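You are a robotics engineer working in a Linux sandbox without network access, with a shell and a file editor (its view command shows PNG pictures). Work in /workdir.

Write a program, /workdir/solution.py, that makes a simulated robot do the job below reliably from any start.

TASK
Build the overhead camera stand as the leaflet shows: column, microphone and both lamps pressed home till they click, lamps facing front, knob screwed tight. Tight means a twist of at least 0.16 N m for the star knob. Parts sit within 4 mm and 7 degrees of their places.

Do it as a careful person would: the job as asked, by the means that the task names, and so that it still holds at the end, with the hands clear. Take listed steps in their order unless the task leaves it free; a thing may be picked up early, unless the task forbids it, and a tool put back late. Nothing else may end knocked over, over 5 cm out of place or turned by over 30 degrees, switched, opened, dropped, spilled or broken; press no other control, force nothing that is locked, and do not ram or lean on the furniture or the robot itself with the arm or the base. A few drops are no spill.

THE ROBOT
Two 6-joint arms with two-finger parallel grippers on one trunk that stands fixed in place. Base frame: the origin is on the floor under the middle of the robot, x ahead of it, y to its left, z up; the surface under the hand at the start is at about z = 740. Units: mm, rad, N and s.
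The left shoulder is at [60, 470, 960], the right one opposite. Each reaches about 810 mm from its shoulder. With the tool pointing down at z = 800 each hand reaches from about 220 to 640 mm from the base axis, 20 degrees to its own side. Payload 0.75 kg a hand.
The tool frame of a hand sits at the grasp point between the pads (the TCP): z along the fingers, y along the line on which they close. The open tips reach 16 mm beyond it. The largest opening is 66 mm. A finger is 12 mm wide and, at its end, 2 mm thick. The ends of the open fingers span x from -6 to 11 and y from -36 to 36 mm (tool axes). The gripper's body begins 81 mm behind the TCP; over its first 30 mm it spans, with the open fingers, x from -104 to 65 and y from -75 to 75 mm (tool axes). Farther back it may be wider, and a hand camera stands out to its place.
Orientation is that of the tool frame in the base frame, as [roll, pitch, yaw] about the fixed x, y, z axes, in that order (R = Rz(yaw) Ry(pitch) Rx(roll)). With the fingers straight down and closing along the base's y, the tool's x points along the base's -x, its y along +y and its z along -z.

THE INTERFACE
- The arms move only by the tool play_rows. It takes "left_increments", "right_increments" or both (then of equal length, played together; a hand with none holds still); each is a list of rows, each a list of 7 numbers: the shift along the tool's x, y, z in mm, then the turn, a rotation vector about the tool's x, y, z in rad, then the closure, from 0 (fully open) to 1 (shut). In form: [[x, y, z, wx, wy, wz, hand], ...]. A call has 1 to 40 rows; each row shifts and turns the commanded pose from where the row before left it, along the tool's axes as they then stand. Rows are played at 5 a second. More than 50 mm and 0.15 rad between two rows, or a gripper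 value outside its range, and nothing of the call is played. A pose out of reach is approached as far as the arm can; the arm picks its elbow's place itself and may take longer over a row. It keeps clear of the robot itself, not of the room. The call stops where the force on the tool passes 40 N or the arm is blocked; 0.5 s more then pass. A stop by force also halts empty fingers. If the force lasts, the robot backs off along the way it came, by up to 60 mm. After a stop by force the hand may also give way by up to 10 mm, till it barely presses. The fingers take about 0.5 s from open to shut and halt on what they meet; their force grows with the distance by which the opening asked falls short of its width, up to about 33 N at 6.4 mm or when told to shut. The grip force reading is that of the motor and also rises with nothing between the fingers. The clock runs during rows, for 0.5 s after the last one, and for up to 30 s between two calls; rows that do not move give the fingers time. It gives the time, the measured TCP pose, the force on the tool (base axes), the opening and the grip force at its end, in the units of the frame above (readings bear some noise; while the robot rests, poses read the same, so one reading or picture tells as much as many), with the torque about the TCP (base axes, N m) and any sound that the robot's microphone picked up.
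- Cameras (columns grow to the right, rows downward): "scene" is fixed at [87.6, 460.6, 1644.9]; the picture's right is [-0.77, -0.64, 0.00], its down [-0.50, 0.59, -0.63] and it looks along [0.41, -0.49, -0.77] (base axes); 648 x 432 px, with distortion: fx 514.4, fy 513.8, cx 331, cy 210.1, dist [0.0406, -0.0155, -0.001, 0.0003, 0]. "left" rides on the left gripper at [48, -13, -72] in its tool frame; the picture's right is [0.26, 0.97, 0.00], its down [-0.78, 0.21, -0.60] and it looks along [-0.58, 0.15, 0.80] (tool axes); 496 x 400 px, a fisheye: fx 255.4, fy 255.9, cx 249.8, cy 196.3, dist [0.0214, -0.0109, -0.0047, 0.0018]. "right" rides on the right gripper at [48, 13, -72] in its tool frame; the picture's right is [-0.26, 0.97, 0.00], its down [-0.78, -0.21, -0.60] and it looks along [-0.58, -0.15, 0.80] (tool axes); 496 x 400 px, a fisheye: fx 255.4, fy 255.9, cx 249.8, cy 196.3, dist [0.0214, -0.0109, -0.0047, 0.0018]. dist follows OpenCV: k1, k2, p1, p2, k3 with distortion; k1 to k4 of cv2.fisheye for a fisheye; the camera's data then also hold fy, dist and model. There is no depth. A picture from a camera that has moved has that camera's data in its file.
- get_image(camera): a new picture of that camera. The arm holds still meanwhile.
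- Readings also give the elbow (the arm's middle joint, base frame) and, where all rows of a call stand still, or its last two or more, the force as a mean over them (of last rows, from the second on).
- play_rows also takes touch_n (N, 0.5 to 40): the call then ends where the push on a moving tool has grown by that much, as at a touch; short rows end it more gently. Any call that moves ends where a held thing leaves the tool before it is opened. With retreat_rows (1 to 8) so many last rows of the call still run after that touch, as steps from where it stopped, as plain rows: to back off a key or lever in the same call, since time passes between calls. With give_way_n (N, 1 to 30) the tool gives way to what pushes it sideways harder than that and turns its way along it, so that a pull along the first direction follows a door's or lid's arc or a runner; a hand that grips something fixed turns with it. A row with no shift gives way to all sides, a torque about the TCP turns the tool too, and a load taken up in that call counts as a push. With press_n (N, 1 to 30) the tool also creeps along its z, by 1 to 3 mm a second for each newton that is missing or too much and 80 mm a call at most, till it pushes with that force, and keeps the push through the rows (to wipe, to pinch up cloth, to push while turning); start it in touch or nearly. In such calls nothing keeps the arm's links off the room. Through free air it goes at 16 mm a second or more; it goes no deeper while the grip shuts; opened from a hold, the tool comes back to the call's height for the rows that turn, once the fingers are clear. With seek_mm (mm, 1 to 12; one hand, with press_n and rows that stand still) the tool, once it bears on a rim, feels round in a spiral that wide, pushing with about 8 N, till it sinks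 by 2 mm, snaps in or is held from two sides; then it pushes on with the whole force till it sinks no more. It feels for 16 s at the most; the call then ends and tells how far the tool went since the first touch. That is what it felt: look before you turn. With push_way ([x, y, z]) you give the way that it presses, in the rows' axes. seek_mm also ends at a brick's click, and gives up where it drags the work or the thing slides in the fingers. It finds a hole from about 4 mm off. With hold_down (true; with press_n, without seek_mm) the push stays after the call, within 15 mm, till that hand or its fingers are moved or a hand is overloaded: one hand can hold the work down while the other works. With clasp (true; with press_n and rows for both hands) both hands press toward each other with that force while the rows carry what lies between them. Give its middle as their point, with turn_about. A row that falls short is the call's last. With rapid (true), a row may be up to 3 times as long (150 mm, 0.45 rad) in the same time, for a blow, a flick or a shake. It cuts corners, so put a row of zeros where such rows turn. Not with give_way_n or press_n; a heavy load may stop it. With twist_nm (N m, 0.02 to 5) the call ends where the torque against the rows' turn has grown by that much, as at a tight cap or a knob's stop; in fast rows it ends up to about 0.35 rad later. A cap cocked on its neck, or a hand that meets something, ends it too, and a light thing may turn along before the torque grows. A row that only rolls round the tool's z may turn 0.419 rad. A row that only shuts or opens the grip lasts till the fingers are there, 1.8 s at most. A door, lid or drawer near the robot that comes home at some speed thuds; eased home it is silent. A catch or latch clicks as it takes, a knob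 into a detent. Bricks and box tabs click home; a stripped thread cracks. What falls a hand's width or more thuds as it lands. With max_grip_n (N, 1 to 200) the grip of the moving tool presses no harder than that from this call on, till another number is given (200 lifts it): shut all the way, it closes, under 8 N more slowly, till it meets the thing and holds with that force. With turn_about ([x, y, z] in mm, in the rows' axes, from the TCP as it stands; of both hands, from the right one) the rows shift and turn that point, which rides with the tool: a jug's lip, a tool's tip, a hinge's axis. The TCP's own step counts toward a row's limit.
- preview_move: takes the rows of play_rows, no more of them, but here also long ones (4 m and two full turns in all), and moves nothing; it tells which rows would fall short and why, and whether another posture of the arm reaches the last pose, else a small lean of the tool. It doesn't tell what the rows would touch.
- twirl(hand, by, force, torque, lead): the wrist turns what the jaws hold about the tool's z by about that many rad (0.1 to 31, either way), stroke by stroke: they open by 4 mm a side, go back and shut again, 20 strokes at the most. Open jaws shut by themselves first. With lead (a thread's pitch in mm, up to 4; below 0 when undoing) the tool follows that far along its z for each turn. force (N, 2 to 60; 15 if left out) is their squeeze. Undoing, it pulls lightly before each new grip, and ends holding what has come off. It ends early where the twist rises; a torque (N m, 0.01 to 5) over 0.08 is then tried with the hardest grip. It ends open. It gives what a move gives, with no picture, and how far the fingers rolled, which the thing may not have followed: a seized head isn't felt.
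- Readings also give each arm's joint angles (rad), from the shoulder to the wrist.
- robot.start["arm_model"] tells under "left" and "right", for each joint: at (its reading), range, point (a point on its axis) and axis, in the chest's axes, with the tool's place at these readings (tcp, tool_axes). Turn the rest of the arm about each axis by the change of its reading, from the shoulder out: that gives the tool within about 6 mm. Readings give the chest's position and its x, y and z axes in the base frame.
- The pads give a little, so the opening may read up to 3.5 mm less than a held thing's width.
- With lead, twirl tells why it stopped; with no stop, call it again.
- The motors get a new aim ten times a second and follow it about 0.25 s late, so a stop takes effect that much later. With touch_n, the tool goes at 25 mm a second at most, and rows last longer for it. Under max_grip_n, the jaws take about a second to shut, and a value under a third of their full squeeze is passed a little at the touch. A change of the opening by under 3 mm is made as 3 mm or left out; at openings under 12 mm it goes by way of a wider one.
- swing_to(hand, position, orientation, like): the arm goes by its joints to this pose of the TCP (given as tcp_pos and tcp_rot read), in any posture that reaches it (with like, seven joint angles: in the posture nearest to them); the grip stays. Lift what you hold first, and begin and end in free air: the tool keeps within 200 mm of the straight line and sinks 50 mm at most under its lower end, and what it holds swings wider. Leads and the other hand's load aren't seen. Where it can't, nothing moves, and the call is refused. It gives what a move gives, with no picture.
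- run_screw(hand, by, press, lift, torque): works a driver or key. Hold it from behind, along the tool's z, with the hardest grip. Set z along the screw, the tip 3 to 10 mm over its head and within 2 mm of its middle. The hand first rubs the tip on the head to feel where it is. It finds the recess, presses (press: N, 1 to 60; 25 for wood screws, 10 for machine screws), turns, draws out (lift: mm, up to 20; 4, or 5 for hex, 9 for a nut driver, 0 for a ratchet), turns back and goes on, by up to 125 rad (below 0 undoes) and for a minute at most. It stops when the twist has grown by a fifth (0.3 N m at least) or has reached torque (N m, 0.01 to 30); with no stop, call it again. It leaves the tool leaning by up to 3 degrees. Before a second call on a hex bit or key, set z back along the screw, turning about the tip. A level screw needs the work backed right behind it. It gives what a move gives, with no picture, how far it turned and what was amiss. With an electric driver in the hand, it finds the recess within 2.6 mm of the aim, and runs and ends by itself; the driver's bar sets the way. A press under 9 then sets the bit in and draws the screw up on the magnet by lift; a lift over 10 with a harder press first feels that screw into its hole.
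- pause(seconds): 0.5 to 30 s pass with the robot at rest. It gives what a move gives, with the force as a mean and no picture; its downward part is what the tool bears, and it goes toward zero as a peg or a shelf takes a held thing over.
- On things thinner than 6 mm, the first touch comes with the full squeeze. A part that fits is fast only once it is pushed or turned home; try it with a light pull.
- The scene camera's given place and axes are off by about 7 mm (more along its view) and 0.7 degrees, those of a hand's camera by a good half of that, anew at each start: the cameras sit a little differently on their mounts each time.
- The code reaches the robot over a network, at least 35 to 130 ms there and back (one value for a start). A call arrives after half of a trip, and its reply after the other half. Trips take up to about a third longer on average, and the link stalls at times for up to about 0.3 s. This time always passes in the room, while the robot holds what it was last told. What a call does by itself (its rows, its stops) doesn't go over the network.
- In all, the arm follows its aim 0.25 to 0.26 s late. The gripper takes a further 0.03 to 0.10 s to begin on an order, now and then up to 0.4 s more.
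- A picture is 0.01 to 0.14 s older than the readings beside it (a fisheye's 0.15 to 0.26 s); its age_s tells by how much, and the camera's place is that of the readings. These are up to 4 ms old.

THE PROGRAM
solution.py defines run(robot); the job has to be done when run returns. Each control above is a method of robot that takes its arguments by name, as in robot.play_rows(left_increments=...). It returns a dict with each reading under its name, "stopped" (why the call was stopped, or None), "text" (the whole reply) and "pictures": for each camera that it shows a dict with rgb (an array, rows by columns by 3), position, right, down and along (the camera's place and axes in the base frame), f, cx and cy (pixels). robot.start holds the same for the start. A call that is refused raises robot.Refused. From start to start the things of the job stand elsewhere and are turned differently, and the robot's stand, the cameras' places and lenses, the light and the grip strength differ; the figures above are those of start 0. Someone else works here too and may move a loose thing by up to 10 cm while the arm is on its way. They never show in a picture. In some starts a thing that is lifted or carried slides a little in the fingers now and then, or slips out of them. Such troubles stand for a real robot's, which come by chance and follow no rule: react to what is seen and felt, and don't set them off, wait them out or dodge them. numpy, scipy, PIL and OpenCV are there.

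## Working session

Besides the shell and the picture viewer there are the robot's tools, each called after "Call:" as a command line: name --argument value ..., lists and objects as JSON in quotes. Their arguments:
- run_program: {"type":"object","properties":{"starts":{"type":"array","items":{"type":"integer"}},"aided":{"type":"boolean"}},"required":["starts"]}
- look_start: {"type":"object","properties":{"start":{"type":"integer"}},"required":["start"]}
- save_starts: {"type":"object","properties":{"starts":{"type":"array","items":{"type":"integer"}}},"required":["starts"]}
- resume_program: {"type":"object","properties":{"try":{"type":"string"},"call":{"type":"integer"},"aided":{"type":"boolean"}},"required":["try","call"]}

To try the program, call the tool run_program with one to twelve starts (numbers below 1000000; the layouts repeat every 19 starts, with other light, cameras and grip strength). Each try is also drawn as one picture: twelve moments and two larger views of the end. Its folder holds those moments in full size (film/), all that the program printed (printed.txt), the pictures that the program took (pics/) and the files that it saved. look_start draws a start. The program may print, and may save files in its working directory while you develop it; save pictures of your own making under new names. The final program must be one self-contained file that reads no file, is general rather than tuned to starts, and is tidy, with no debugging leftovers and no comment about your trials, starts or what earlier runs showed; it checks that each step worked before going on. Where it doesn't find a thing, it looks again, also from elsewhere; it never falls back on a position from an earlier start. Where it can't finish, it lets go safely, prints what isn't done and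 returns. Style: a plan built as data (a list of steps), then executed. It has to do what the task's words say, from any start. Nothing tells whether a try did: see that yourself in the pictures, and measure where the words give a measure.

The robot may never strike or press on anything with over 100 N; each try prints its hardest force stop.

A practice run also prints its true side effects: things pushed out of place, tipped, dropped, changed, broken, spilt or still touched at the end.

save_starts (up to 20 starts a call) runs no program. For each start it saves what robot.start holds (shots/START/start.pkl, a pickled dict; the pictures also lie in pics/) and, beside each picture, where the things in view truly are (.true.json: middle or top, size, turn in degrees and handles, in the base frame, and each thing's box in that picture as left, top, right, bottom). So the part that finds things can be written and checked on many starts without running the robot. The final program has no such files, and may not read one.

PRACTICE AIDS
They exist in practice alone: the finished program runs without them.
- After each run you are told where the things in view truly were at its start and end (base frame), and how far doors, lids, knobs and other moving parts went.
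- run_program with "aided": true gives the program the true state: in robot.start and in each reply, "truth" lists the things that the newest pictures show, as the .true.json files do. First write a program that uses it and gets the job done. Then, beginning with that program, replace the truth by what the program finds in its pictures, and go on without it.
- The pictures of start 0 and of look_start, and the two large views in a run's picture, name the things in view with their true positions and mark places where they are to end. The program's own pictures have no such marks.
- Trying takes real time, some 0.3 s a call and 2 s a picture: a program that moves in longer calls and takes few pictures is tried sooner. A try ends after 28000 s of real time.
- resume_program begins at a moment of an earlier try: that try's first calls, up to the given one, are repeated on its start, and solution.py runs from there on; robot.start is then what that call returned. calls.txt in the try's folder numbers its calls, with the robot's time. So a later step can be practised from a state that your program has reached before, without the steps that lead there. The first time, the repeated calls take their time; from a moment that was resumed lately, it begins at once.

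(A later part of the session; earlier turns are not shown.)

```bash
cd /workdir && cat > nt.sh <<'E'
#!/bin/bash
# nt.sh RUN FROM TO : compact notes between two patterns
sed -n "/$2/,/$3/p" /workdir/runs/$1/notes.txt | sed -E 's/base [0-9.*]+ sh[0-9.]+ s[0-9]+;? ?//; s/ sh[0-9.]+ s([0-9]+)/ s\1/g; s/\[ +/[/g; s/  +/ /g; s/ [0-9]+s\]/]/; s/ \(the readings are from.*//; s/hand(\[[^]]*\]).*/h\1/' | cut -c1-${4:-190}
E
chmod +x nt.sh; ./nt.sh 010_start17 '== long' 'END' 260 | grep -v 'contact.*w 0.0'
```

```text
[325] == long spacer cpu 37
[328] look l long spacer 0.79*0.99 s1
[335] look l long spacer 0.82*1.00 s0
[339] take long spacer left cost 0.3 w29.6 c[0 0 26] open45.6 fall0 lastTrue lean 8/7 read w28.8 [512.1 314.8 758.1] t0.4 y-84.8
[340] contact l short [-2. -1.5 -0.5] at [512. 316.9 824.5] F [-0.7 0.5 -2.5] w 28.8
[341] look l long spacer 0.78*1.00 s1 h[0. 0.3 7.1]
[343] look l column 0.76*0.92 s1; long spacer 0.78*1.00 s0 miss[-5. 5.5 88.4] t0.4 y0.5 ERR[-1.5 -0.9 -1.5] tt2/0 h[0.1 0.3 7.2]
[346] look l column 0.71*0.96 s0; long spacer 0.79*1.00 s0 miss[0.9 0.4 65.7] t0.7 y-0.7 ERR[0. -0.4 -1.3] tt2/0 h[-0. 0.4 7.3]
[352] look l column 0.73*0.92 s1; long spacer 0.83*1.00 s0 miss[-0.7 0. 65.9] t0.1 y1.2 ERR[0.7 0.3 -1. ] tt2/0 h[-0.1 0.4 7.4]
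[358] look l column 0.63*0.91 s0; long spacer 0.79*1.00 s0 miss[-0.1 1.7 67.4] t0.7 y0.3 ERR[0.8 -0. -1.6] tt1/0 h[-0.1 0.4 7.4]
[359] contact l short [0.7 0.6 -2.6] at [361.5 29.8 928. ] F [2.3 -4. 2.9] w 28.8
[360] look l column 0.71*0.90 s1; long spacer 0.81*1.00 s0 miss[0. -0.6 52.4] t0.3 y-0.6 ERR[1. -0.5 -0.6] tt1/0 h[-0.1 0.4 7.4]
[361] contact l short [0.2 1.4 -6.4] at [361.6 30.1 879.7] F [2.2 -4.2 4.7] w 28.8
[366] look l long spacer 0.73*1.00 s2 miss[0.1 -0.3 -2.3] t0.8 y-0.4 ERR[0.1 -0.3 -0.3] tt0/0
[366] == boom cpu 41
[369] look r boom 0.73*0.82 s2
[372] look r boom 0.72*0.79 s1
[374] take boom right cost 1.3 w31 c[0 0 22] open47 fall0 lastTrue lean 16/16 read w30.4 [450.1 -141.9 765.3] t0.5 y-90.4
[375] contact r short [-0.1 0.3 -0.6] at [450.7 -141.1 829.8] F [0.1 -0.1 -3.8] w 30.4
[376] look r boom 0.76*0.72 s1 h[2.1 0.1 9. ]
[378] look r column NONE; boom 0.76*0.90 s1 miss[1.2 3.6 51.4] t0.7 y-0.4 ERR[-0.6 -1.4 -0.2] tt0/0 h[2.2 0. 8.8]
[384] look r column NONE; boom 0.75*0.85 s0 miss[2.5 0. 29.6] t0.1 y-0.1 ERR[-0.6 -0.5 -0.5] tt1/0 h[2.2 0.1 8.8]
[390] look r column NONE; boom 0.75*0.86 s0 miss[1.1 1.1 26. ] t0.2 y-0.1 ERR[-0.1 -0.9 -0.2] tt0/0 h[2.2 0.1 8.8]
[395] look r column NONE; boom 0.74*0.85 s0 miss[1.4 1.1 26. ] t0.2 y0.0 ERR[-0.7 -0.7 -0.2] tt1/0 h[2.2 0.1 8.7]
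[396] contact r short [0.8 -2.4 -11.2] at [362.1 32.5 934. ] F [-1.1 -1.2 12.7] w 30.4
[397] look r column NONE; boom 0.74*0.86 s1 miss[-1.7 0.9 21. ] t0.8 y-0.4 ERR[0.2 -0.7 -0.5] tt0/0 h[2.2 0.1 8.7]
[398] contact r short [1.8 0.3 2.1] at [361.7 31.1 936.7] F [0.1 0.3 -3.8] w 30.4
[404] look r column NONE; boom 0.75*0.87 s0 miss[-0.9 2.8 28.8] t1.0 y-0.1 ERR[-0.1 -0.6 0.3] tt1/0 h[2.2 0.1 8.7]
[408] look r column NONE; boom 0.75*0.85 s0 miss[1.7 1.7 26. ] t0.2 y-0.2 ERR[0.3 -1.3 -0.3] tt1/0 h[2.2 0.1 8.7]
[414] look r column NONE; boom 0.76*0.85 s0 miss[2.7 0.5 25.1] t0.3 y0.0 ERR[0.5 -1.3 -0.1] tt1/0 h[2.2 -0. 8.7]
[415] contact r short [1.4 -1.5 -1.7] at [361.5 31.8 924.6] F [0.8 0.3 0.4] w 30.4
[416] look r column NONE; boom 0.74*0.85 s0 miss[-0.3 0.2 11.1] t0.3 y-0.1 ERR[0.4 -1.1 -0.1] tt1/0 h[2.2 -0.1 8.7]
[417] contact r short [1.3 -1.2 -2.3] at [361.5 31.6 913.2] F [0.4 0.5 0.9] w 30.4
[422] look r boom 0.72*0.94 s3 miss[0.6 0.8 -1. ] t2.5 y-1.2 ERR[0.5 -0.3 0.5] tt2/0
[422] == knob cpu 47
[424] look r knob 0.49*0.91 s1
[429] look r knob 0.54*0.92 s1
[433] take knob right cost 0.5 w33.5 c[0 0 20] open49.5 fall0 lastTrue lean 16/17 read w34.6 [427.9 -231.4 756.9] t0.6 y1.5
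[434] contact r short [1.7 0.8 2.8] at [426.6 -233.1 815.3] F [-0.5 -0.2 -2.7] w 34.6
[435] look r knob 0.72*0.96 s1 h[1.3 -0.1 8.4]
[437] look r column NONE; knob 0.69*0.96 s0 miss[2.1 1.4 17.4] t0.6 y-0.0 ERR[0.3 -0.1 -0.1] tt1/0 h[1.2 -0.1 8.6]
[443] look r column NONE; knob 0.63*0.95 s0 miss[1.7 0.7 13.5] t0.1 y-0.1 ERR[0.2 0.3 -0. ] tt2/0 h[1.2 -0.1 8.6]
[446] look r column NONE; knob 0.63*0.95 s0 miss[1.4 0.2 13.4] t0.3 y-0.0 ERR[-0.3 -0.3 -0.1] tt2/0 h[1.2 0. 8.6]
[452] look r column NONE; knob 0.62*0.94 s0 miss[2.1 -0.9 11.5] t0.2 y-0.0 ERR[-0.4 -0.2 -0.1] tt2/0 h[1.1 -0. 8.7]
[453] contact r short [0.6 -1.5 -7.8] at [361.9 31. 942.2] F [-0.2 -1.3 12.3] w 34.6
[454] look r column NONE; knob 0.61*0.93 s1 miss[0.2 0.1 5.8] t0.2 y0.1 ERR[0.8 0.2 0.3] tt0/0 h[1.2 0. 8.6]
[459] look r knob 0.45*0.96 s2 miss[-0.5 0.4 3.5] t0.1 y-0.0 ERR[-0.1 0.6 -2. ] tt0/0
[459] tighten knob
[463] look l knob 0.44*0.95 s1 miss[-0.7 0.5 3.2] t0.1 y-0.1 ERR[-0.7 0.7 -2.3] tt0/0
[469] < twirl fingers rolled: 3.997 strokes: 5
[470] < twirl fingers rolled: 8.255 strokes: 4
[471] < twirl fingers rolled: 9.355 strokes: 7 stopped: the twist at the wrist rose to the torque asked for
[472] contact l short [0.2 -0.9 7.4] at [364.3 28.6 941.6] F [-0.6 0.9 -2.5] w 47.7
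[474] look l knob 0.49*0.88 s1 miss[1.1 -1. 3.1] t0.1 y-0.1 ERR[1.2 -0.8 1.6] tt0/0
[474] == counterweight cpu 53
[478] look r counterweight 0.85*0.96 s1
[481] look r counterweight 0.91*0.96 s0
[483] take counterweight right cost 2.3 w35.8 c[0 0 16] open51.8 fall0 lastTrue lean 24/26 read w35.5 [499.4 -222.1 757.5] t0.1 y-90.4
[484] contact r short [0.1 1.5 4. ] at [499.4 -223.4 811.7] F [-0.4 -0.3 -4.5] w 35.5
[485] look r counterweight 0.89*0.97 s1 h[3.4 -0.1 8.9]
[487] look r boom NONE; counterweight 0.94*0.96 s0 miss[3.9 3. 25.3] t1.0 y-0.4 ERR[-1.6 0.7 0.5] tt3/0 h[3.3 -0. 9.1]
[493] look r boom NONE; counterweight 0.92*0.95 s0 miss[0.2 -1.8 18.7] t0.4 y0.1 ERR[-1.6 0.9 0.7] tt2/0 h[3.3 -0.1 9.1]
[496] look r boom NONE; counterweight 0.95*0.96 s0 miss[0.7 0.1 20.7] t0.0 y-0.4 ERR[-1.3 0.7 0.8] tt2/0 h[3.3 -0.1 9.1]
[498] look r boom NONE; counterweight 0.94*0.96 s0 miss[0.3 0.3 20.4] t0.1 y0.0 ERR[-1.7 1. 1.5] tt2/0 h[3.3 -0.1 9.1]
[499] contact r short [-0.2 0.6 -1.1] at [422.2 36.8 927.2] F [1. 1.6 -0.2] w 35.5
[500] look r boom NONE; counterweight 0.94*0.95 s0 miss[1. 0.6 6. ] t0.3 y0.0 ERR[-1.2 0.8 1.2] tt3/1 h[3.3 -0.1 9.1]
[501] contact r short [-0.1 0.8 -0.3] at [422.4 36.6 919. ] F [-0.3 -1.2 0.1] w 35.5
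[506] look r counterweight 0.62*0.90 s2 miss[0.2 2.5 -3.3] t0.5 y-0.0 ERR[-1.7 2.3 2.9] tt1/1
[506] == microphone cpu 58
[508] look r microphone 0.72*0.88 s1
[514] look r microphone 0.72*0.80 s0
[518] take microphone right cost 8.1 w22.4 c[0. 0. 34.3] open38.4 fall0 lastTrue lean 8/77 read w19.8 [418.5 -299.4 764.9] t85.7 y-114.3
[519] contact r short [1.1 0.2 0. ] at [388.7 -284.7 809.8] F [-0.6 -0.4 -2.6] w 19.8
[520] look r microphone 0.75*0.65 s1 h[2.9 -0.4 9.5]
[522] look r boom NONE; microphone 0.91*0.75 s1 miss[-0.3 -4.1 17.4] t2.1 y0.0 ERR[-3.5 1.6 2. ] tt1/1 h[1.5 -0.2 9.4]
[528] look r boom NONE; microphone 0.90*0.75 s0 miss[-0.6 1.4 10.6] t0.2 y0.3 ERR[-4.2 1.5 0.5] tt3/1 h[1.5 -0.1 9.4]
[534] look r boom NONE; microphone 0.90*0.75 s0 miss[0.5 0.6 12.2] t0.5 y-0.2 ERR[-4.2 0.9 1.1] tt3/1 h[1.6 -0.1 9.3]
[540] look r boom NONE; microphone 0.89*0.74 s0 miss[-1. 0. 14.3] t0.3 y0.4 ERR[-4.4 1.1 1.1] tt2/1 h[1.6 -0. 9.4]
[541] contact r short [0.5 -1. -2. ] at [310.4 13.9 924.8] F [-0.7 0.4 3.8] w 19.5
[542] look r boom NONE; microphone 0.91*0.77 s0 miss[-2. 0.4 2.2] t0.4 y0.1 ERR[-2.4 0.5 0.1] tt3/0 h[1.7 -0. 9.3]
[547] look r microphone 0.77*0.94 s1 miss[-2.6 -0.5 0.2] t1.2 y0.0 ERR[-3.3 0.1 -1.9] tt0/0
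[547] press microphone
[550] look l microphone 0.75*0.92 s1 miss[1.3 0.7 0.7] t1.5 y-0.0 ERR[0.5 1.5 -1.3] tt0/0
[557] contact l short [0.6 0.8 -2.6] at [311.8 18.2 954.7] F [2.8 -5.9 4. ] w 5.8
[558] < play_rows heard: snap
[558] contact l short [-0. 1.4 -8. ] at [311.6 19.1 952. ] F [0.6 -3.2 12.9] w 5.4
[559] contact l short [0.2 3.1 -16. ] at [310.4 19. 951.9] F [-0. -3.3 18.6] w 5.4
[560] contact l short [-0.5 4.7 -23.8] at [310.2 19.1 951.8] F [-0.3 -2.2 23.3] w 5.4
[561] contact l short [-1.6 6.4 -31.5] at [310.3 19.2 951.6] F [1.2 -6.4 32.2] w 5.4
[562] contact l short [-2.7 8.2 -39.3] at [310.3 19.4 951.5] F [2.3 -8.3 37.4] w 5.4
[563] < play_rows stopped in row 3 (left hand): the force on the tool passed its limit at 42 N
[563] contact l short [-2.9 10.6 -47.6] at [309.4 19. 952. ] F [1.2 -2.3 5.6] w 5.4
[565] contact l short [0.2 -0.4 -9.3] at [309.7 19.3 990.4] F [-0.9 1.1 -2.5] w 5.8
[567] look l microphone 0.76*0.94 s0 miss[0.1 0. 0.5] t1.3 y0.1 ERR[0.3 0.7 -0.4] tt0/0
[567] == camera cpu 66
[570] look r camera 0.86*0.92 s2
[574] look r camera 0.85*0.85 s1
[576] take camera right cost 1.4 w42 c[0. 0. 23.5] open58 fall0 lastTrue lean 0/2 read w41.3 [339.3 -281.3 757.4] t0.4 y-90.2
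[577] contact r short [-1.6 -0.9 0.5] at [340.3 -277.7 820.8] F [-0.6 -0. -3.9] w 41.3
[578] look r camera 0.76*0.78 s1 h[1.7 0. 8.7]
[580] look r boom 0.71*0.96 s2; camera 0.81*0.92 s1 miss[3.9 9.5 34.9] t1.5 y-1.1 ERR[-0.2 1.2 1.7] tt3/0 h[1.9 0. 8.4]
[586] look r boom 0.72*0.96 s1; camera 0.82*0.91 s0 miss[0.2 2.3 15.1] t0.3 y-0.2 ERR[0.2 0.5 1.7] tt2/0 h[1.8 0. 8.4]
[592] look r boom 0.72*0.95 s1; camera 0.83*0.91 s0 miss[1.8 1.3 15.2] t0.1 y-0.1 ERR[0.1 0.8 1.8] tt2/0 h[1.9 0. 8.3]
[598] look r boom 0.72*0.96 s0; camera 0.82*0.91 s0 miss[1.4 1.5 16.6] t0.1 y0.2 ERR[-0.2 1. 2.2] tt3/0 h[1.9 0. 8.3]
[599] contact r short [1.3 -1.4 -4.4] at [251. 19. 916.3] F [0.1 -0.9 1. ] w 41.3
[600] look r boom 0.76*0.93 s2; camera 0.78*0.85 s0 miss[0.6 0.7 4.4] t0.8 y-0.1 ERR[0.6 0.3 2. ] tt3/1 h[1.9 0.1 8.3]
[605] look r camera 0.75*0.94 s3 miss[0.4 0.9 4.4] t0.8 y-0.7 ERR[0.4 0.6 1. ] tt0/0
[607] END
```

```bash
cd /workdir && ls && wc -l src/*
```

```text
__pycache__
build.sh
dev.sh
exp
mont.py
nt.sh
pics
runs
shots
solution.py
src
start0
tmp
vers
   97 src/a_geom.py
  201 src/b_shape.py
  167 src/c_arm.py
  294 src/d_view.py
   31 src/e1.py
   23 src/e2.py
  169 src/e_parts.py
  213 src/f_world.py
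  205 src/g_plan.py
  409 src/h_job.py
  127 src/x_dev.py
 1936 total
```

```bash
cd /workdir && cat src/a_geom.py src/b_shape.py src/c_arm.py
```

```text
from collections import namedtuple
from copy import copy
from functools import cached_property, lru_cache
from itertools import product
from types import SimpleNamespace

import cv2
import numpy as np
from scipy.spatial.transform import Rotation

EX, EY, EZ = np.eye(3)


# ---------------------------------------------------------------- geometry
def unit(v):
    return v / np.maximum(np.linalg.norm(v, axis=-1, keepdims=True), 1e-9)


def norm(v):
    return float(np.linalg.norm(v))


def rot(w):
    return cv2.Rodrigues(np.array(w, float))[0]


def rotvec(R):
    return Rotation.from_matrix(R).as_rotvec()


def turn(axis, degrees):
    return rot(np.asarray(axis) * np.radians(degrees))


def pose(p=(0, 0, 0), R=None):
    T = np.eye(4)
    T[:3, 3] = p
    if R is not None:
        T[:3, :3] = R
    return T


def flat(x, y, z, yaw=0.0):
    return pose((x, y, z), turn(EZ, yaw))


def inv(T):
    return pose(-T[:3, :3].T @ T[:3, 3], T[:3, :3].T)


def carry(T, points):
    return np.asarray(points, float) @ T[:3, :3].T + T[:3, 3]


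def nudged(T, d):
    """T shifted by d[:3] and turned about its own origin by d[3:], both in the outer axes."""
    return pose(T[:3, 3] + d[:3], rot(d[3:6]) @ T[:3, :3])


def shifted(T, v):
    return pose(T[:3, 3] + v, T[:3, :3])


def gap(A, B):
    """The nudge that takes B to A."""
    return np.r_[A[:3, 3] - B[:3, 3], rotvec(A[:3, :3] @ B[:3, :3].T)]


def apart(A, B):
    d = gap(A, B)
    return norm(d[:3]), float(np.degrees(norm(d[3:])))


def lever(a):
    """Turns a nudge about one point into the same nudge about the point a further on."""
    M = np.eye(6)
    M[:3, 3:] = np.cross(np.eye(3), a).T
    return M


def spread(xy, z, tilt, yaw):
    """Standard deviations of a nudge, from mm and degrees."""
    return np.r_[xy, xy, z, np.radians([tilt, tilt, yaw])]


def yaw_of(T):
    return float(np.degrees(np.arctan2(T[1, 0], T[0, 0])))


def tilt_of(T):
    return float(np.degrees(np.arccos(np.clip(T[2, 2], -1, 1))))


def wrap(angle, period=360.0):
    return (angle + period / 2) % period - period / 2


# ---------------------------------------------------------------- shapes
class Solid:
    """A box, an upright cylinder or a ball, given by its bounds, with at most one pocket."""

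    def __init__(self, kind, lo, hi, paint=None, pocket=None):
        self.kind, self.paint, self.pocket = kind, paint, pocket
        self.lo, self.hi = np.array(lo, float), np.array(hi, float)
        self.mid, self.half = (self.lo + self.hi) / 2, (self.hi - self.lo) / 2

    def span(self, eye, rays):
        """Where the lines eye + t * rays enter and leave."""
        o = eye - self.mid
        d = np.where(np.abs(rays) < 1e-9, 1e-9, rays)
        t0, t1 = (-self.half - o) / d, (self.half - o) / d
        enter, leave = np.minimum(t0, t1).max(1), np.maximum(t0, t1).min(1)
        if self.kind != 'box':
            k = 3 if self.kind == 'ball' else 2
            a, b = (d[:, :k] ** 2).sum(1), d[:, :k] @ o[:k]
            disc = b * b - a * (o[:k] @ o[:k] - self.half[0] ** 2)
            root = np.sqrt(np.maximum(disc, 0))
            enter = np.maximum(enter, (-b - root) / a)
            leave = np.where(disc > 0, np.minimum(leave, (-b + root) / a), -np.inf)
        return enter, leave

    def hit(self, eye, rays):
        """The first t at which each line is in the material, inf where it misses."""
        enter, leave = self.span(eye, rays)
        if self.pocket is not None:
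            a, b = self.pocket.span(eye, rays)
            enter = np.where((a <= enter + 1e-6) & (b > enter), b, enter)
        return np.where((leave > enter + 1e-6) & (enter > 0), enter, np.inf)

    def skin(self, pitch):
        """Points spread over the surface."""
        grid = np.array(list(product(*[np.linspace(-1, 1, int(2 * h / pitch) + 2 + (self.kind != 'box'))
                                       for h in self.half])))
        grid = grid[np.abs(grid).max(1) > 0.99]
        k = {'box': 0, 'round': 2, 'ball': 3}[self.kind]
        if k:
            grid[:, :k] = unit(grid[:, :k]) * np.abs(grid[:, :k]).max(1, keepdims=True)
        return self.mid + grid * self.half

    def distance(self, points):
        d = np.abs(points - self.mid)
        if self.kind == 'ball':
            return np.linalg.norm(d, axis=1) - self.half[0]
        if self.kind == 'round':
            d = np.c_[np.hypot(d[:, 0], d[:, 1]) - self.half[0], d[:, 2] - self.half[2]]
        else:
            d = d - self.half
        return np.linalg.norm(np.maximum(d, 0), axis=1) + np.minimum(d.max(1), 0)


class Shape:
    """Solids, and points along the lines that they show in a picture."""

    def __init__(self, pitch=2.0):
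        self.pitch, self.solids, self.limbs, self.lines = pitch, [], [], []

    def _add(self, points, along, n1, n2, fillet, weight):
        n = len(points)
        cols = [np.broadcast_to(v, (n, 3)) for v in (points, along, n1, n2)]
        self.lines.append(np.c_[np.hstack(cols), np.tile([fillet, weight, len(self.lines)], (n, 1))])

    def line(self, a, b, n1=EZ, n2=EZ, fillet=0.0, weight=1.0):
        a, b = np.array(a, float), np.array(b, float)
        length = norm(b - a)
        trim = min(0.3 * length, 1.0 + fillet) / length
        s = np.linspace(trim, 1 - trim, max(2, int(length / self.pitch + 0.37)))[:, None]
        self._add(a + s * (b - a), unit(b - a), n1, n2, fillet, weight)

    def ring(self, x, y, z, r, up=1.0, out=1.0, fillet=0.0, weight=1.0):
        a = np.linspace(0, 2 * np.pi, max(12, int(6.28 * r / self.pitch)), endpoint=False)
        radial = np.c_[np.cos(a), np.sin(a), 0 * a]
        self._add(r * radial + [x, y, z], np.cross(EZ, radial), up * EZ,
                  out * radial if out else up * EZ, fillet, weight)

    def frame(self, x, y, z, sx, sy, up=1.0, out=1.0, fillet=0.0, weight=1.0):
        c = np.array([x, y, z])
        for n, t, a, b in ((EX, EY, sx, sy), (EY, EX, sy, sx)):
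            for s in (-1, 1):
                m = c + s * n * a / 2
                self.line(m - t * b / 2, m + t * b / 2, up * EZ, out * s * n if out else up * EZ, fillet, weight)

    def posts(self, x, y, sx, sy, z0, z1, out=1.0, fillet=0.0, weight=1.0):
        for i in (-1, 1):
            for j in (-1, 1):
                px, py = x + i * sx / 2, y + j * sy / 2
                self.line((px, py, z0), (px, py, z1), out * i * EX, out * j * EY, fillet, weight)

    def box(self, x, y, sx, sy, z0, z1, paint, fillet=0.0, hole=None, foot=0.5, weight=1.0):
        """hole is (sx, sy, floor); foot is the weight of the lower edges."""
        self.frame(x, y, z1, sx, sy, 1, 1, fillet, weight)
        self.posts(x, y, sx, sy, z0, z1, 1, fillet, weight)
        if foot:
            self.frame(x, y, z0, sx, sy, -1, 1, fillet, foot)
        pocket = None
        if hole:
            hx, hy, floor = hole
            self.frame(x, y, z1, hx, hy, 1, -1, 0, weight)
            pocket = Solid('box', (x - hx / 2, y - hy / 2, floor), (x + hx / 2, y + hy / 2, z1 + 1))
        self.solids.append(Solid('box', (x - sx / 2, y - sy / 2, z0), (x + sx / 2, y + sy / 2, z1), paint, pocket))

    def drum(self, x, y, r, z0, z1, paint, fillet=0.0, bore=None, top=1.0, foot=0.5, side=1.0):
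        if top:
            self.ring(x, y, z1, r, 1, 1, fillet, top)
        if foot:
            self.ring(x, y, z0, r, -1, 1, fillet, foot)
        pocket = None
        if bore:
            self.ring(x, y, z1, bore, 1, -1)
            self.ring(x, y, z0, bore, -1, -1)
            pocket = Solid('round', (x - bore, y - bore, z0 - 1), (x + bore, y + bore, z1 + 1))
        self.solids.append(Solid('round', (x - r, y - r, z0), (x + r, y + r, z1), paint, pocket))
        if side:
            self.limbs.append((self.solids[-1], side))

    def ball(self, z, r, paint):
        self.solids.append(Solid('ball', (-r, -r, z - r), (r, r, z + r), paint))
        self.limbs.append((self.solids[-1], 1.0))

    def patch(self, lo, hi, paint):
        """A flat rectangle of another colour on a face."""
        lo, hi = np.array(lo, float), np.array(hi, float)
        a, b = np.eye(3)[hi > lo] * (hi - lo)
        normal = (hi == lo) * np.sign(lo)
        corners = [lo, lo + a, hi, lo + b]
        for i in range(4):
            self.line(corners[i - 1], corners[i], normal, normal)
        self.solids.append(Solid('box', lo - 0.1 * (hi == lo), hi + 0.1 * (hi == lo), paint))

    @cached_property
    def bounds(self):
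        return np.array([np.min([s.lo for s in self.solids], axis=0), np.max([s.hi for s in self.solids], axis=0)])

    @cached_property
    def corners(self):
        return np.array(list(product(*self.bounds.T)))

    @cached_property
    def size(self):
        return norm(self.bounds[1] - self.bounds[0])

    @cached_property
    def skin(self):
        return np.vstack([s.skin(9.0) for s in self.solids])

    @cached_property
    def packed(self):
        return np.vstack(self.lines)

    def core(self, count=40):
        """Points spread through the material, each with its paint."""
        solids = [s for s in self.solids if s.paint and s.half.min() > 3]
        shares = np.array([np.prod(np.sort(s.half)[1:]) for s in solids])
        rng, out = np.random.default_rng(0), []
        for s, share in zip(solids, shares / shares.sum()):
            points = s.mid + np.clip(rng.uniform(-1.3, 1.3, (400, 3)), -1, 1) * np.maximum(s.half - 2, 1)
            out += [(p, s.paint) for p in points[s.distance(points) < -0.9][:round(count * share)]]
        return out

    def outline(self, eye):
        """The lines that face the eye, in the shape's own axes: a row for each point, with its place,
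        its direction, the place of the unrounded edge, a weight and the line's number."""
        L = self.packed
        P, D, n1, n2, r = L[:, 0:3], L[:, 3:6], L[:, 6:9], L[:, 9:12], L[:, 12:13]
        axis = P - r * (n1 + n2)
        sight = unit(eye - axis)
        a, b = (sight * n1).sum(1), (sight * n2).sum(1)
        graze = unit(np.cross(D, sight))
        graze *= np.sign((graze * (n1 + n2)).sum(1, keepdims=True))
        crease = np.minimum(a, b) > 0.05
        seen = axis + r * np.where(crease[:, None], unit(n1 + n2), graze)
        weight = L[:, 13] * (np.maximum(a, b) > 0.08) * np.where(crease & (r[:, 0] > 0.9), 0.4, 1.0)
        out = [np.c_[seen, D, P, weight, L[:, 14]]]
        for k, (s, w) in enumerate(self.limbs):
            number, radius, v = len(self.lines) + 2 * k, s.half[0], eye - s.mid
            if s.kind == 'ball':
                c = min(radius / norm(v), 0.99)
                e1 = unit(np.cross(v, [0.31, 0.52, 0.8]))
                t = np.linspace(0, 2 * np.pi, 32, endpoint=False)[:, None]
                radial = np.cos(t) * e1 + np.sin(t) * np.cross(unit(v), e1)
                points = s.mid + radius * (c * unit(v) + np.sqrt(1 - c * c) * radial)
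                out.append(np.c_[points, np.cross(unit(v), radial), points, np.tile([w, number], (32, 1))])
                continue
            c = min(radius / max(norm(v[:2]), 1e-6), 1.0)
            z = np.linspace(-1, 1, max(2, int(2 * s.half[2] / self.pitch)))[:, None] * (s.half[2] - 1) * EZ
            for side in (0, 1):
                t = np.arctan2(v[1], v[0]) + (2 * side - 1) * np.arccos(c)
                points = s.mid + z + radius * np.array([np.cos(t), np.sin(t), 0])
                out.append(np.c_[points, np.tile(EZ, (len(z), 1)), points,
                                 np.tile([w * (c < 0.8), number + side], (len(z), 1))])
        return np.vstack(out)

    def hit(self, eye, rays):
        return np.array([s.hit(eye, rays) for s in self.solids])

    def distance(self, points):
        return np.min([s.distance(points) for s in self.solids], axis=0)


# ---------------------------------------------------------------- arms
UPPER_ARM, FOREARM, WRIST_TO_TCP = np.array([59.55, 0, 300]), 300.0, 199.8
ELBOW_SET = np.arctan2(UPPER_ARM[0], UPPER_ARM[2])
JOINT_LOW = np.array([-2.9, -1.7, ELBOW_SET + 0.42, -2.9, 0.22, -2.95])
JOINT_HIGH = np.array([2.9, 1.1, 2.75, 2.9, 2.08, 2.95])
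JOINT_LAG = np.array([[-4, -24, -8, -4, -6, -5.5], [3, 16, 6, 3, 5, 5.5]]) / 1000
JOINT_STIFFNESS = np.array([150.0, 220.0, 220.0, 80.0, 150.0, 80.0])
WIDEST = 66.0


class Trouble(Exception):
    """Something has not gone as it was meant to."""


def facing(heading, lean=0.0):
    """Tool axes with the fingers down, leant by some degrees toward a heading."""
    return turn(EZ, heading) @ turn(EY, -lean) @ np.diag([-1.0, 1.0, -1.0])


class Arm:
    """One arm. Its joints are read with constant errors, which the pictures bring to light."""

    def __init__(self, robot, side):
        self.robot, self.side = robot, side
        model = robot.start['arm_model'][side]
        self.shoulder = np.array(robot.start['chest position']) + model['point'][1]
        self.outward = np.sign(self.shoulder[1])
        self.offset = np.zeros(6)
        self.read(robot.start)
        self.bracket = inv(self.chain(self.q)[0]) @ View(robot.start['pictures'][side]).T
        self.mount = self.bracket.copy()
        self.aim, self.lag, self.sense = self.q.copy(), JOINT_LAG.copy(), np.zeros(6)
        self.opening, self.load, self.cast = WIDEST, None, None

    def chain(self, q):
        """The tool's pose, its Jacobian, and the places of elbow and wrist."""
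        waist = rot(EZ * q[0])
        fore = waist @ rot(EY * (q[1] + q[2]))
        rolled = fore @ rot(EZ * q[3])
        R = rolled @ rot(EY * q[4]) @ rot(EZ * q[5])
        elbow = self.shoulder + waist @ rot(EY * q[1]) @ UPPER_ARM
        wrist = elbow + FOREARM * fore[:, 2]
        p = wrist + WRIST_TO_TCP * R[:, 2]
        axes = np.array([EZ, waist[:, 1], waist[:, 1], fore[:, 2], rolled[:, 1], R[:, 2]])
        levers = p - np.array([self.shoulder, self.shoulder, elbow, wrist, wrist, wrist])
        return pose(p, R), np.vstack([np.cross(axes, levers).T, axes.T]), elbow, wrist

    def solve(self, T):
        """Joint angles for one tool pose or for many."""
        R = T[..., :3, :3]
        x, y, z = np.moveaxis(T[..., :3, 3] - WRIST_TO_TCP * R[..., 2] - self.shoulder, -1, 0)
        upper, far = norm(UPPER_ARM), np.sqrt(x * x + y * y + z * z)
        bend = np.arccos(np.clip((far ** 2 - upper ** 2 - FOREARM ** 2) / (2 * upper * FOREARM), -1, 1))
        rise = np.arctan2(np.hypot(x, y), z) - np.arctan2(FOREARM * np.sin(bend), upper + FOREARM * np.cos(bend))
        waist, pitch = np.arctan2(y, x), rise + bend
        c, s, cp, sp = np.cos(waist), np.sin(waist), np.cos(pitch), np.sin(pitch)
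        back = np.stack([c * cp, s * cp, -sp, -s, c, 0 * c, c * sp, s * sp, cp], -1)
        M = back.reshape(R.shape) @ R
        return np.stack([waist, rise - ELBOW_SET, bend + ELBOW_SET, np.arctan2(M[..., 1, 2], M[..., 0, 2]),
                         np.arccos(np.clip(M[..., 2, 2], -1, 1)), np.arctan2(M[..., 2, 1], -M[..., 2, 0])], -1)

    def room(self, q):
        """How far the joints are from their limits, in rad."""
        return np.minimum(q - self.offset - JOINT_LOW, JOINT_HIGH - q + self.offset).min(-1)

    @property
    def joints(self):
        return self.q + self.offset

    @property
    def T(self):
        return self.chain(self.joints)[0]

    def read(self, reply):
        R = Rotation.from_euler('xyz', reply[self.side + '_tcp_rot']).as_matrix()
        self.q = self.solve(pose(reply[self.side + '_tcp_pos'], R))
        self.width = reply[self.side + '_grip_width']
        self.force = np.array(reply.get(self.side + '_mean force', reply[self.side + '_wrist_force']))
        self.stopped, self.text = reply['stopped'], reply['text']

    def command(self, aims, rest=2, **options):
        """Take the motors' aim through these joint angles, a row or more for each."""
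        closure = float(np.clip(1 - self.opening / WIDEST, 0, 1))
        rows, T = [], self.chain(self.aim)[0]
        for aim in aims:
            d = gap(self.chain(aim)[0], T)
            n = int(max(norm(d[:3]) / 48, norm(d[3:]) / 0.14)) + 1
            for _ in range(n):
                rows.append([*map(float, (d.reshape(2, 3) @ T[:3, :3]).ravel() / n), closure])
                T = nudged(T, d / n)
        rows += [[0.0] * 6 + [closure]] * rest
        for i in range(0, len(rows), 40):
            self.read(self.robot.play_rows(**{self.side + '_increments': rows[i:i + 40]}, **options))
            if self.stopped:
                self.aim, self.sense = self.q.copy(), np.zeros(6)
                return False
        self.aim = self.solve(T)
        return True

    def follow(self, path, free=True, **options):
        """Go through these joint angles, aiming beyond them by what friction holds back."""
        start, before = self.q, self.sense
        here, aims = start, []
        for q in np.asarray(path) - self.offset:
            self.sense = np.clip(self.sense + (q - here) / 0.0006, -1, 1)
            aims.append(q + self.lag.mean(0) + self.sense * (self.lag[1] - self.lag[0]) / 2)
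            here = q
        done = self.command(aims, **options)
        if done and free:
            miss = np.where(np.abs(self.sense) == 1, here - self.q, 0)
            reversed_ = (before * self.sense < 0) & (np.abs(here - start).max() < 0.05)
            self.lag += [miss * ((self.sense < 0) | ~reversed_), miss * ((self.sense > 0) | ~reversed_)]
            band = JOINT_LAG[1] - JOINT_LAG[0]
            band = np.clip(self.lag[1] - self.lag[0], 0.5 * band, 1.5 * band)
            self.lag = self.lag.mean(0) + [-band / 2, band / 2]
        return done

    def straight(self, A, B, step):
        """Joint angles along the straight way from A to B, in steps that ease off at the end."""
        d = gap(B, A)
        n = int(1.3 * max(norm(d[:3]) / step, norm(d[3:]) / 0.1)) + 1
        shares = np.sin(np.arange(1, n + 1) * np.pi / 2 / n)
        return self.solve(np.array([nudged(A, s * d) for s in shares]))

    def glide(self, T, step=12.0, **options):
        path = self.straight(self.T, T, step)
        if self.room(path).min() < -0.12:
            raise Trouble('the way is out of reach')
        return self.follow(path, **options)

    def settle(self, T, within=0.7, point=(0, 0, 0), tries=4):
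        """Correct the pose until a point of the tool is where it should be."""
        for _ in range(tries):
            miss = carry(T, point) - carry(self.T, point)
            if norm(miss * [1, 1, 0.6]) < within and apart(T, self.T)[1] < 0.4 + 0.2 * within:
                break
            self.glide(T)

    def give(self, force):
        """How far the joints' aim has to lead for the tool to push with some force."""
        return self.chain(self.joints)[1][:3].T @ force / 1000 / JOINT_STIFFNESS

    def relax(self):
        """Stop pushing on whatever the hand touches."""
        self.sense = np.zeros(6)
        self.command([self.q + self.lag.mean(0)])

    def grip(self, opening, **options):
        if opening != self.opening:
            self.opening = opening
            self.command([], rest=4, **options)

    def resync(self):
        """In free air, give the motors an aim that is known."""
        T = self.chain(self.q)[0]
        aim = self.q.copy()
        self.read(self.robot.swing_to(hand=self.side, position=T[:3, 3].tolist(),
                                      orientation=Rotation.from_matrix(T[:3, :3]).as_euler('xyz').tolist()))
        self.aim, self.lag, self.sense = aim, JOINT_LAG.copy(), np.zeros(6)

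    def picture(self):
        view = View(self.robot.get_image(camera=self.side)['pictures'][self.side])
        self.q = self.solve(view.T @ inv(self.bracket))
        view.arm, view.q, view.opening, view.T = self, self.q, self.width, self.T @ self.mount
        return view
```

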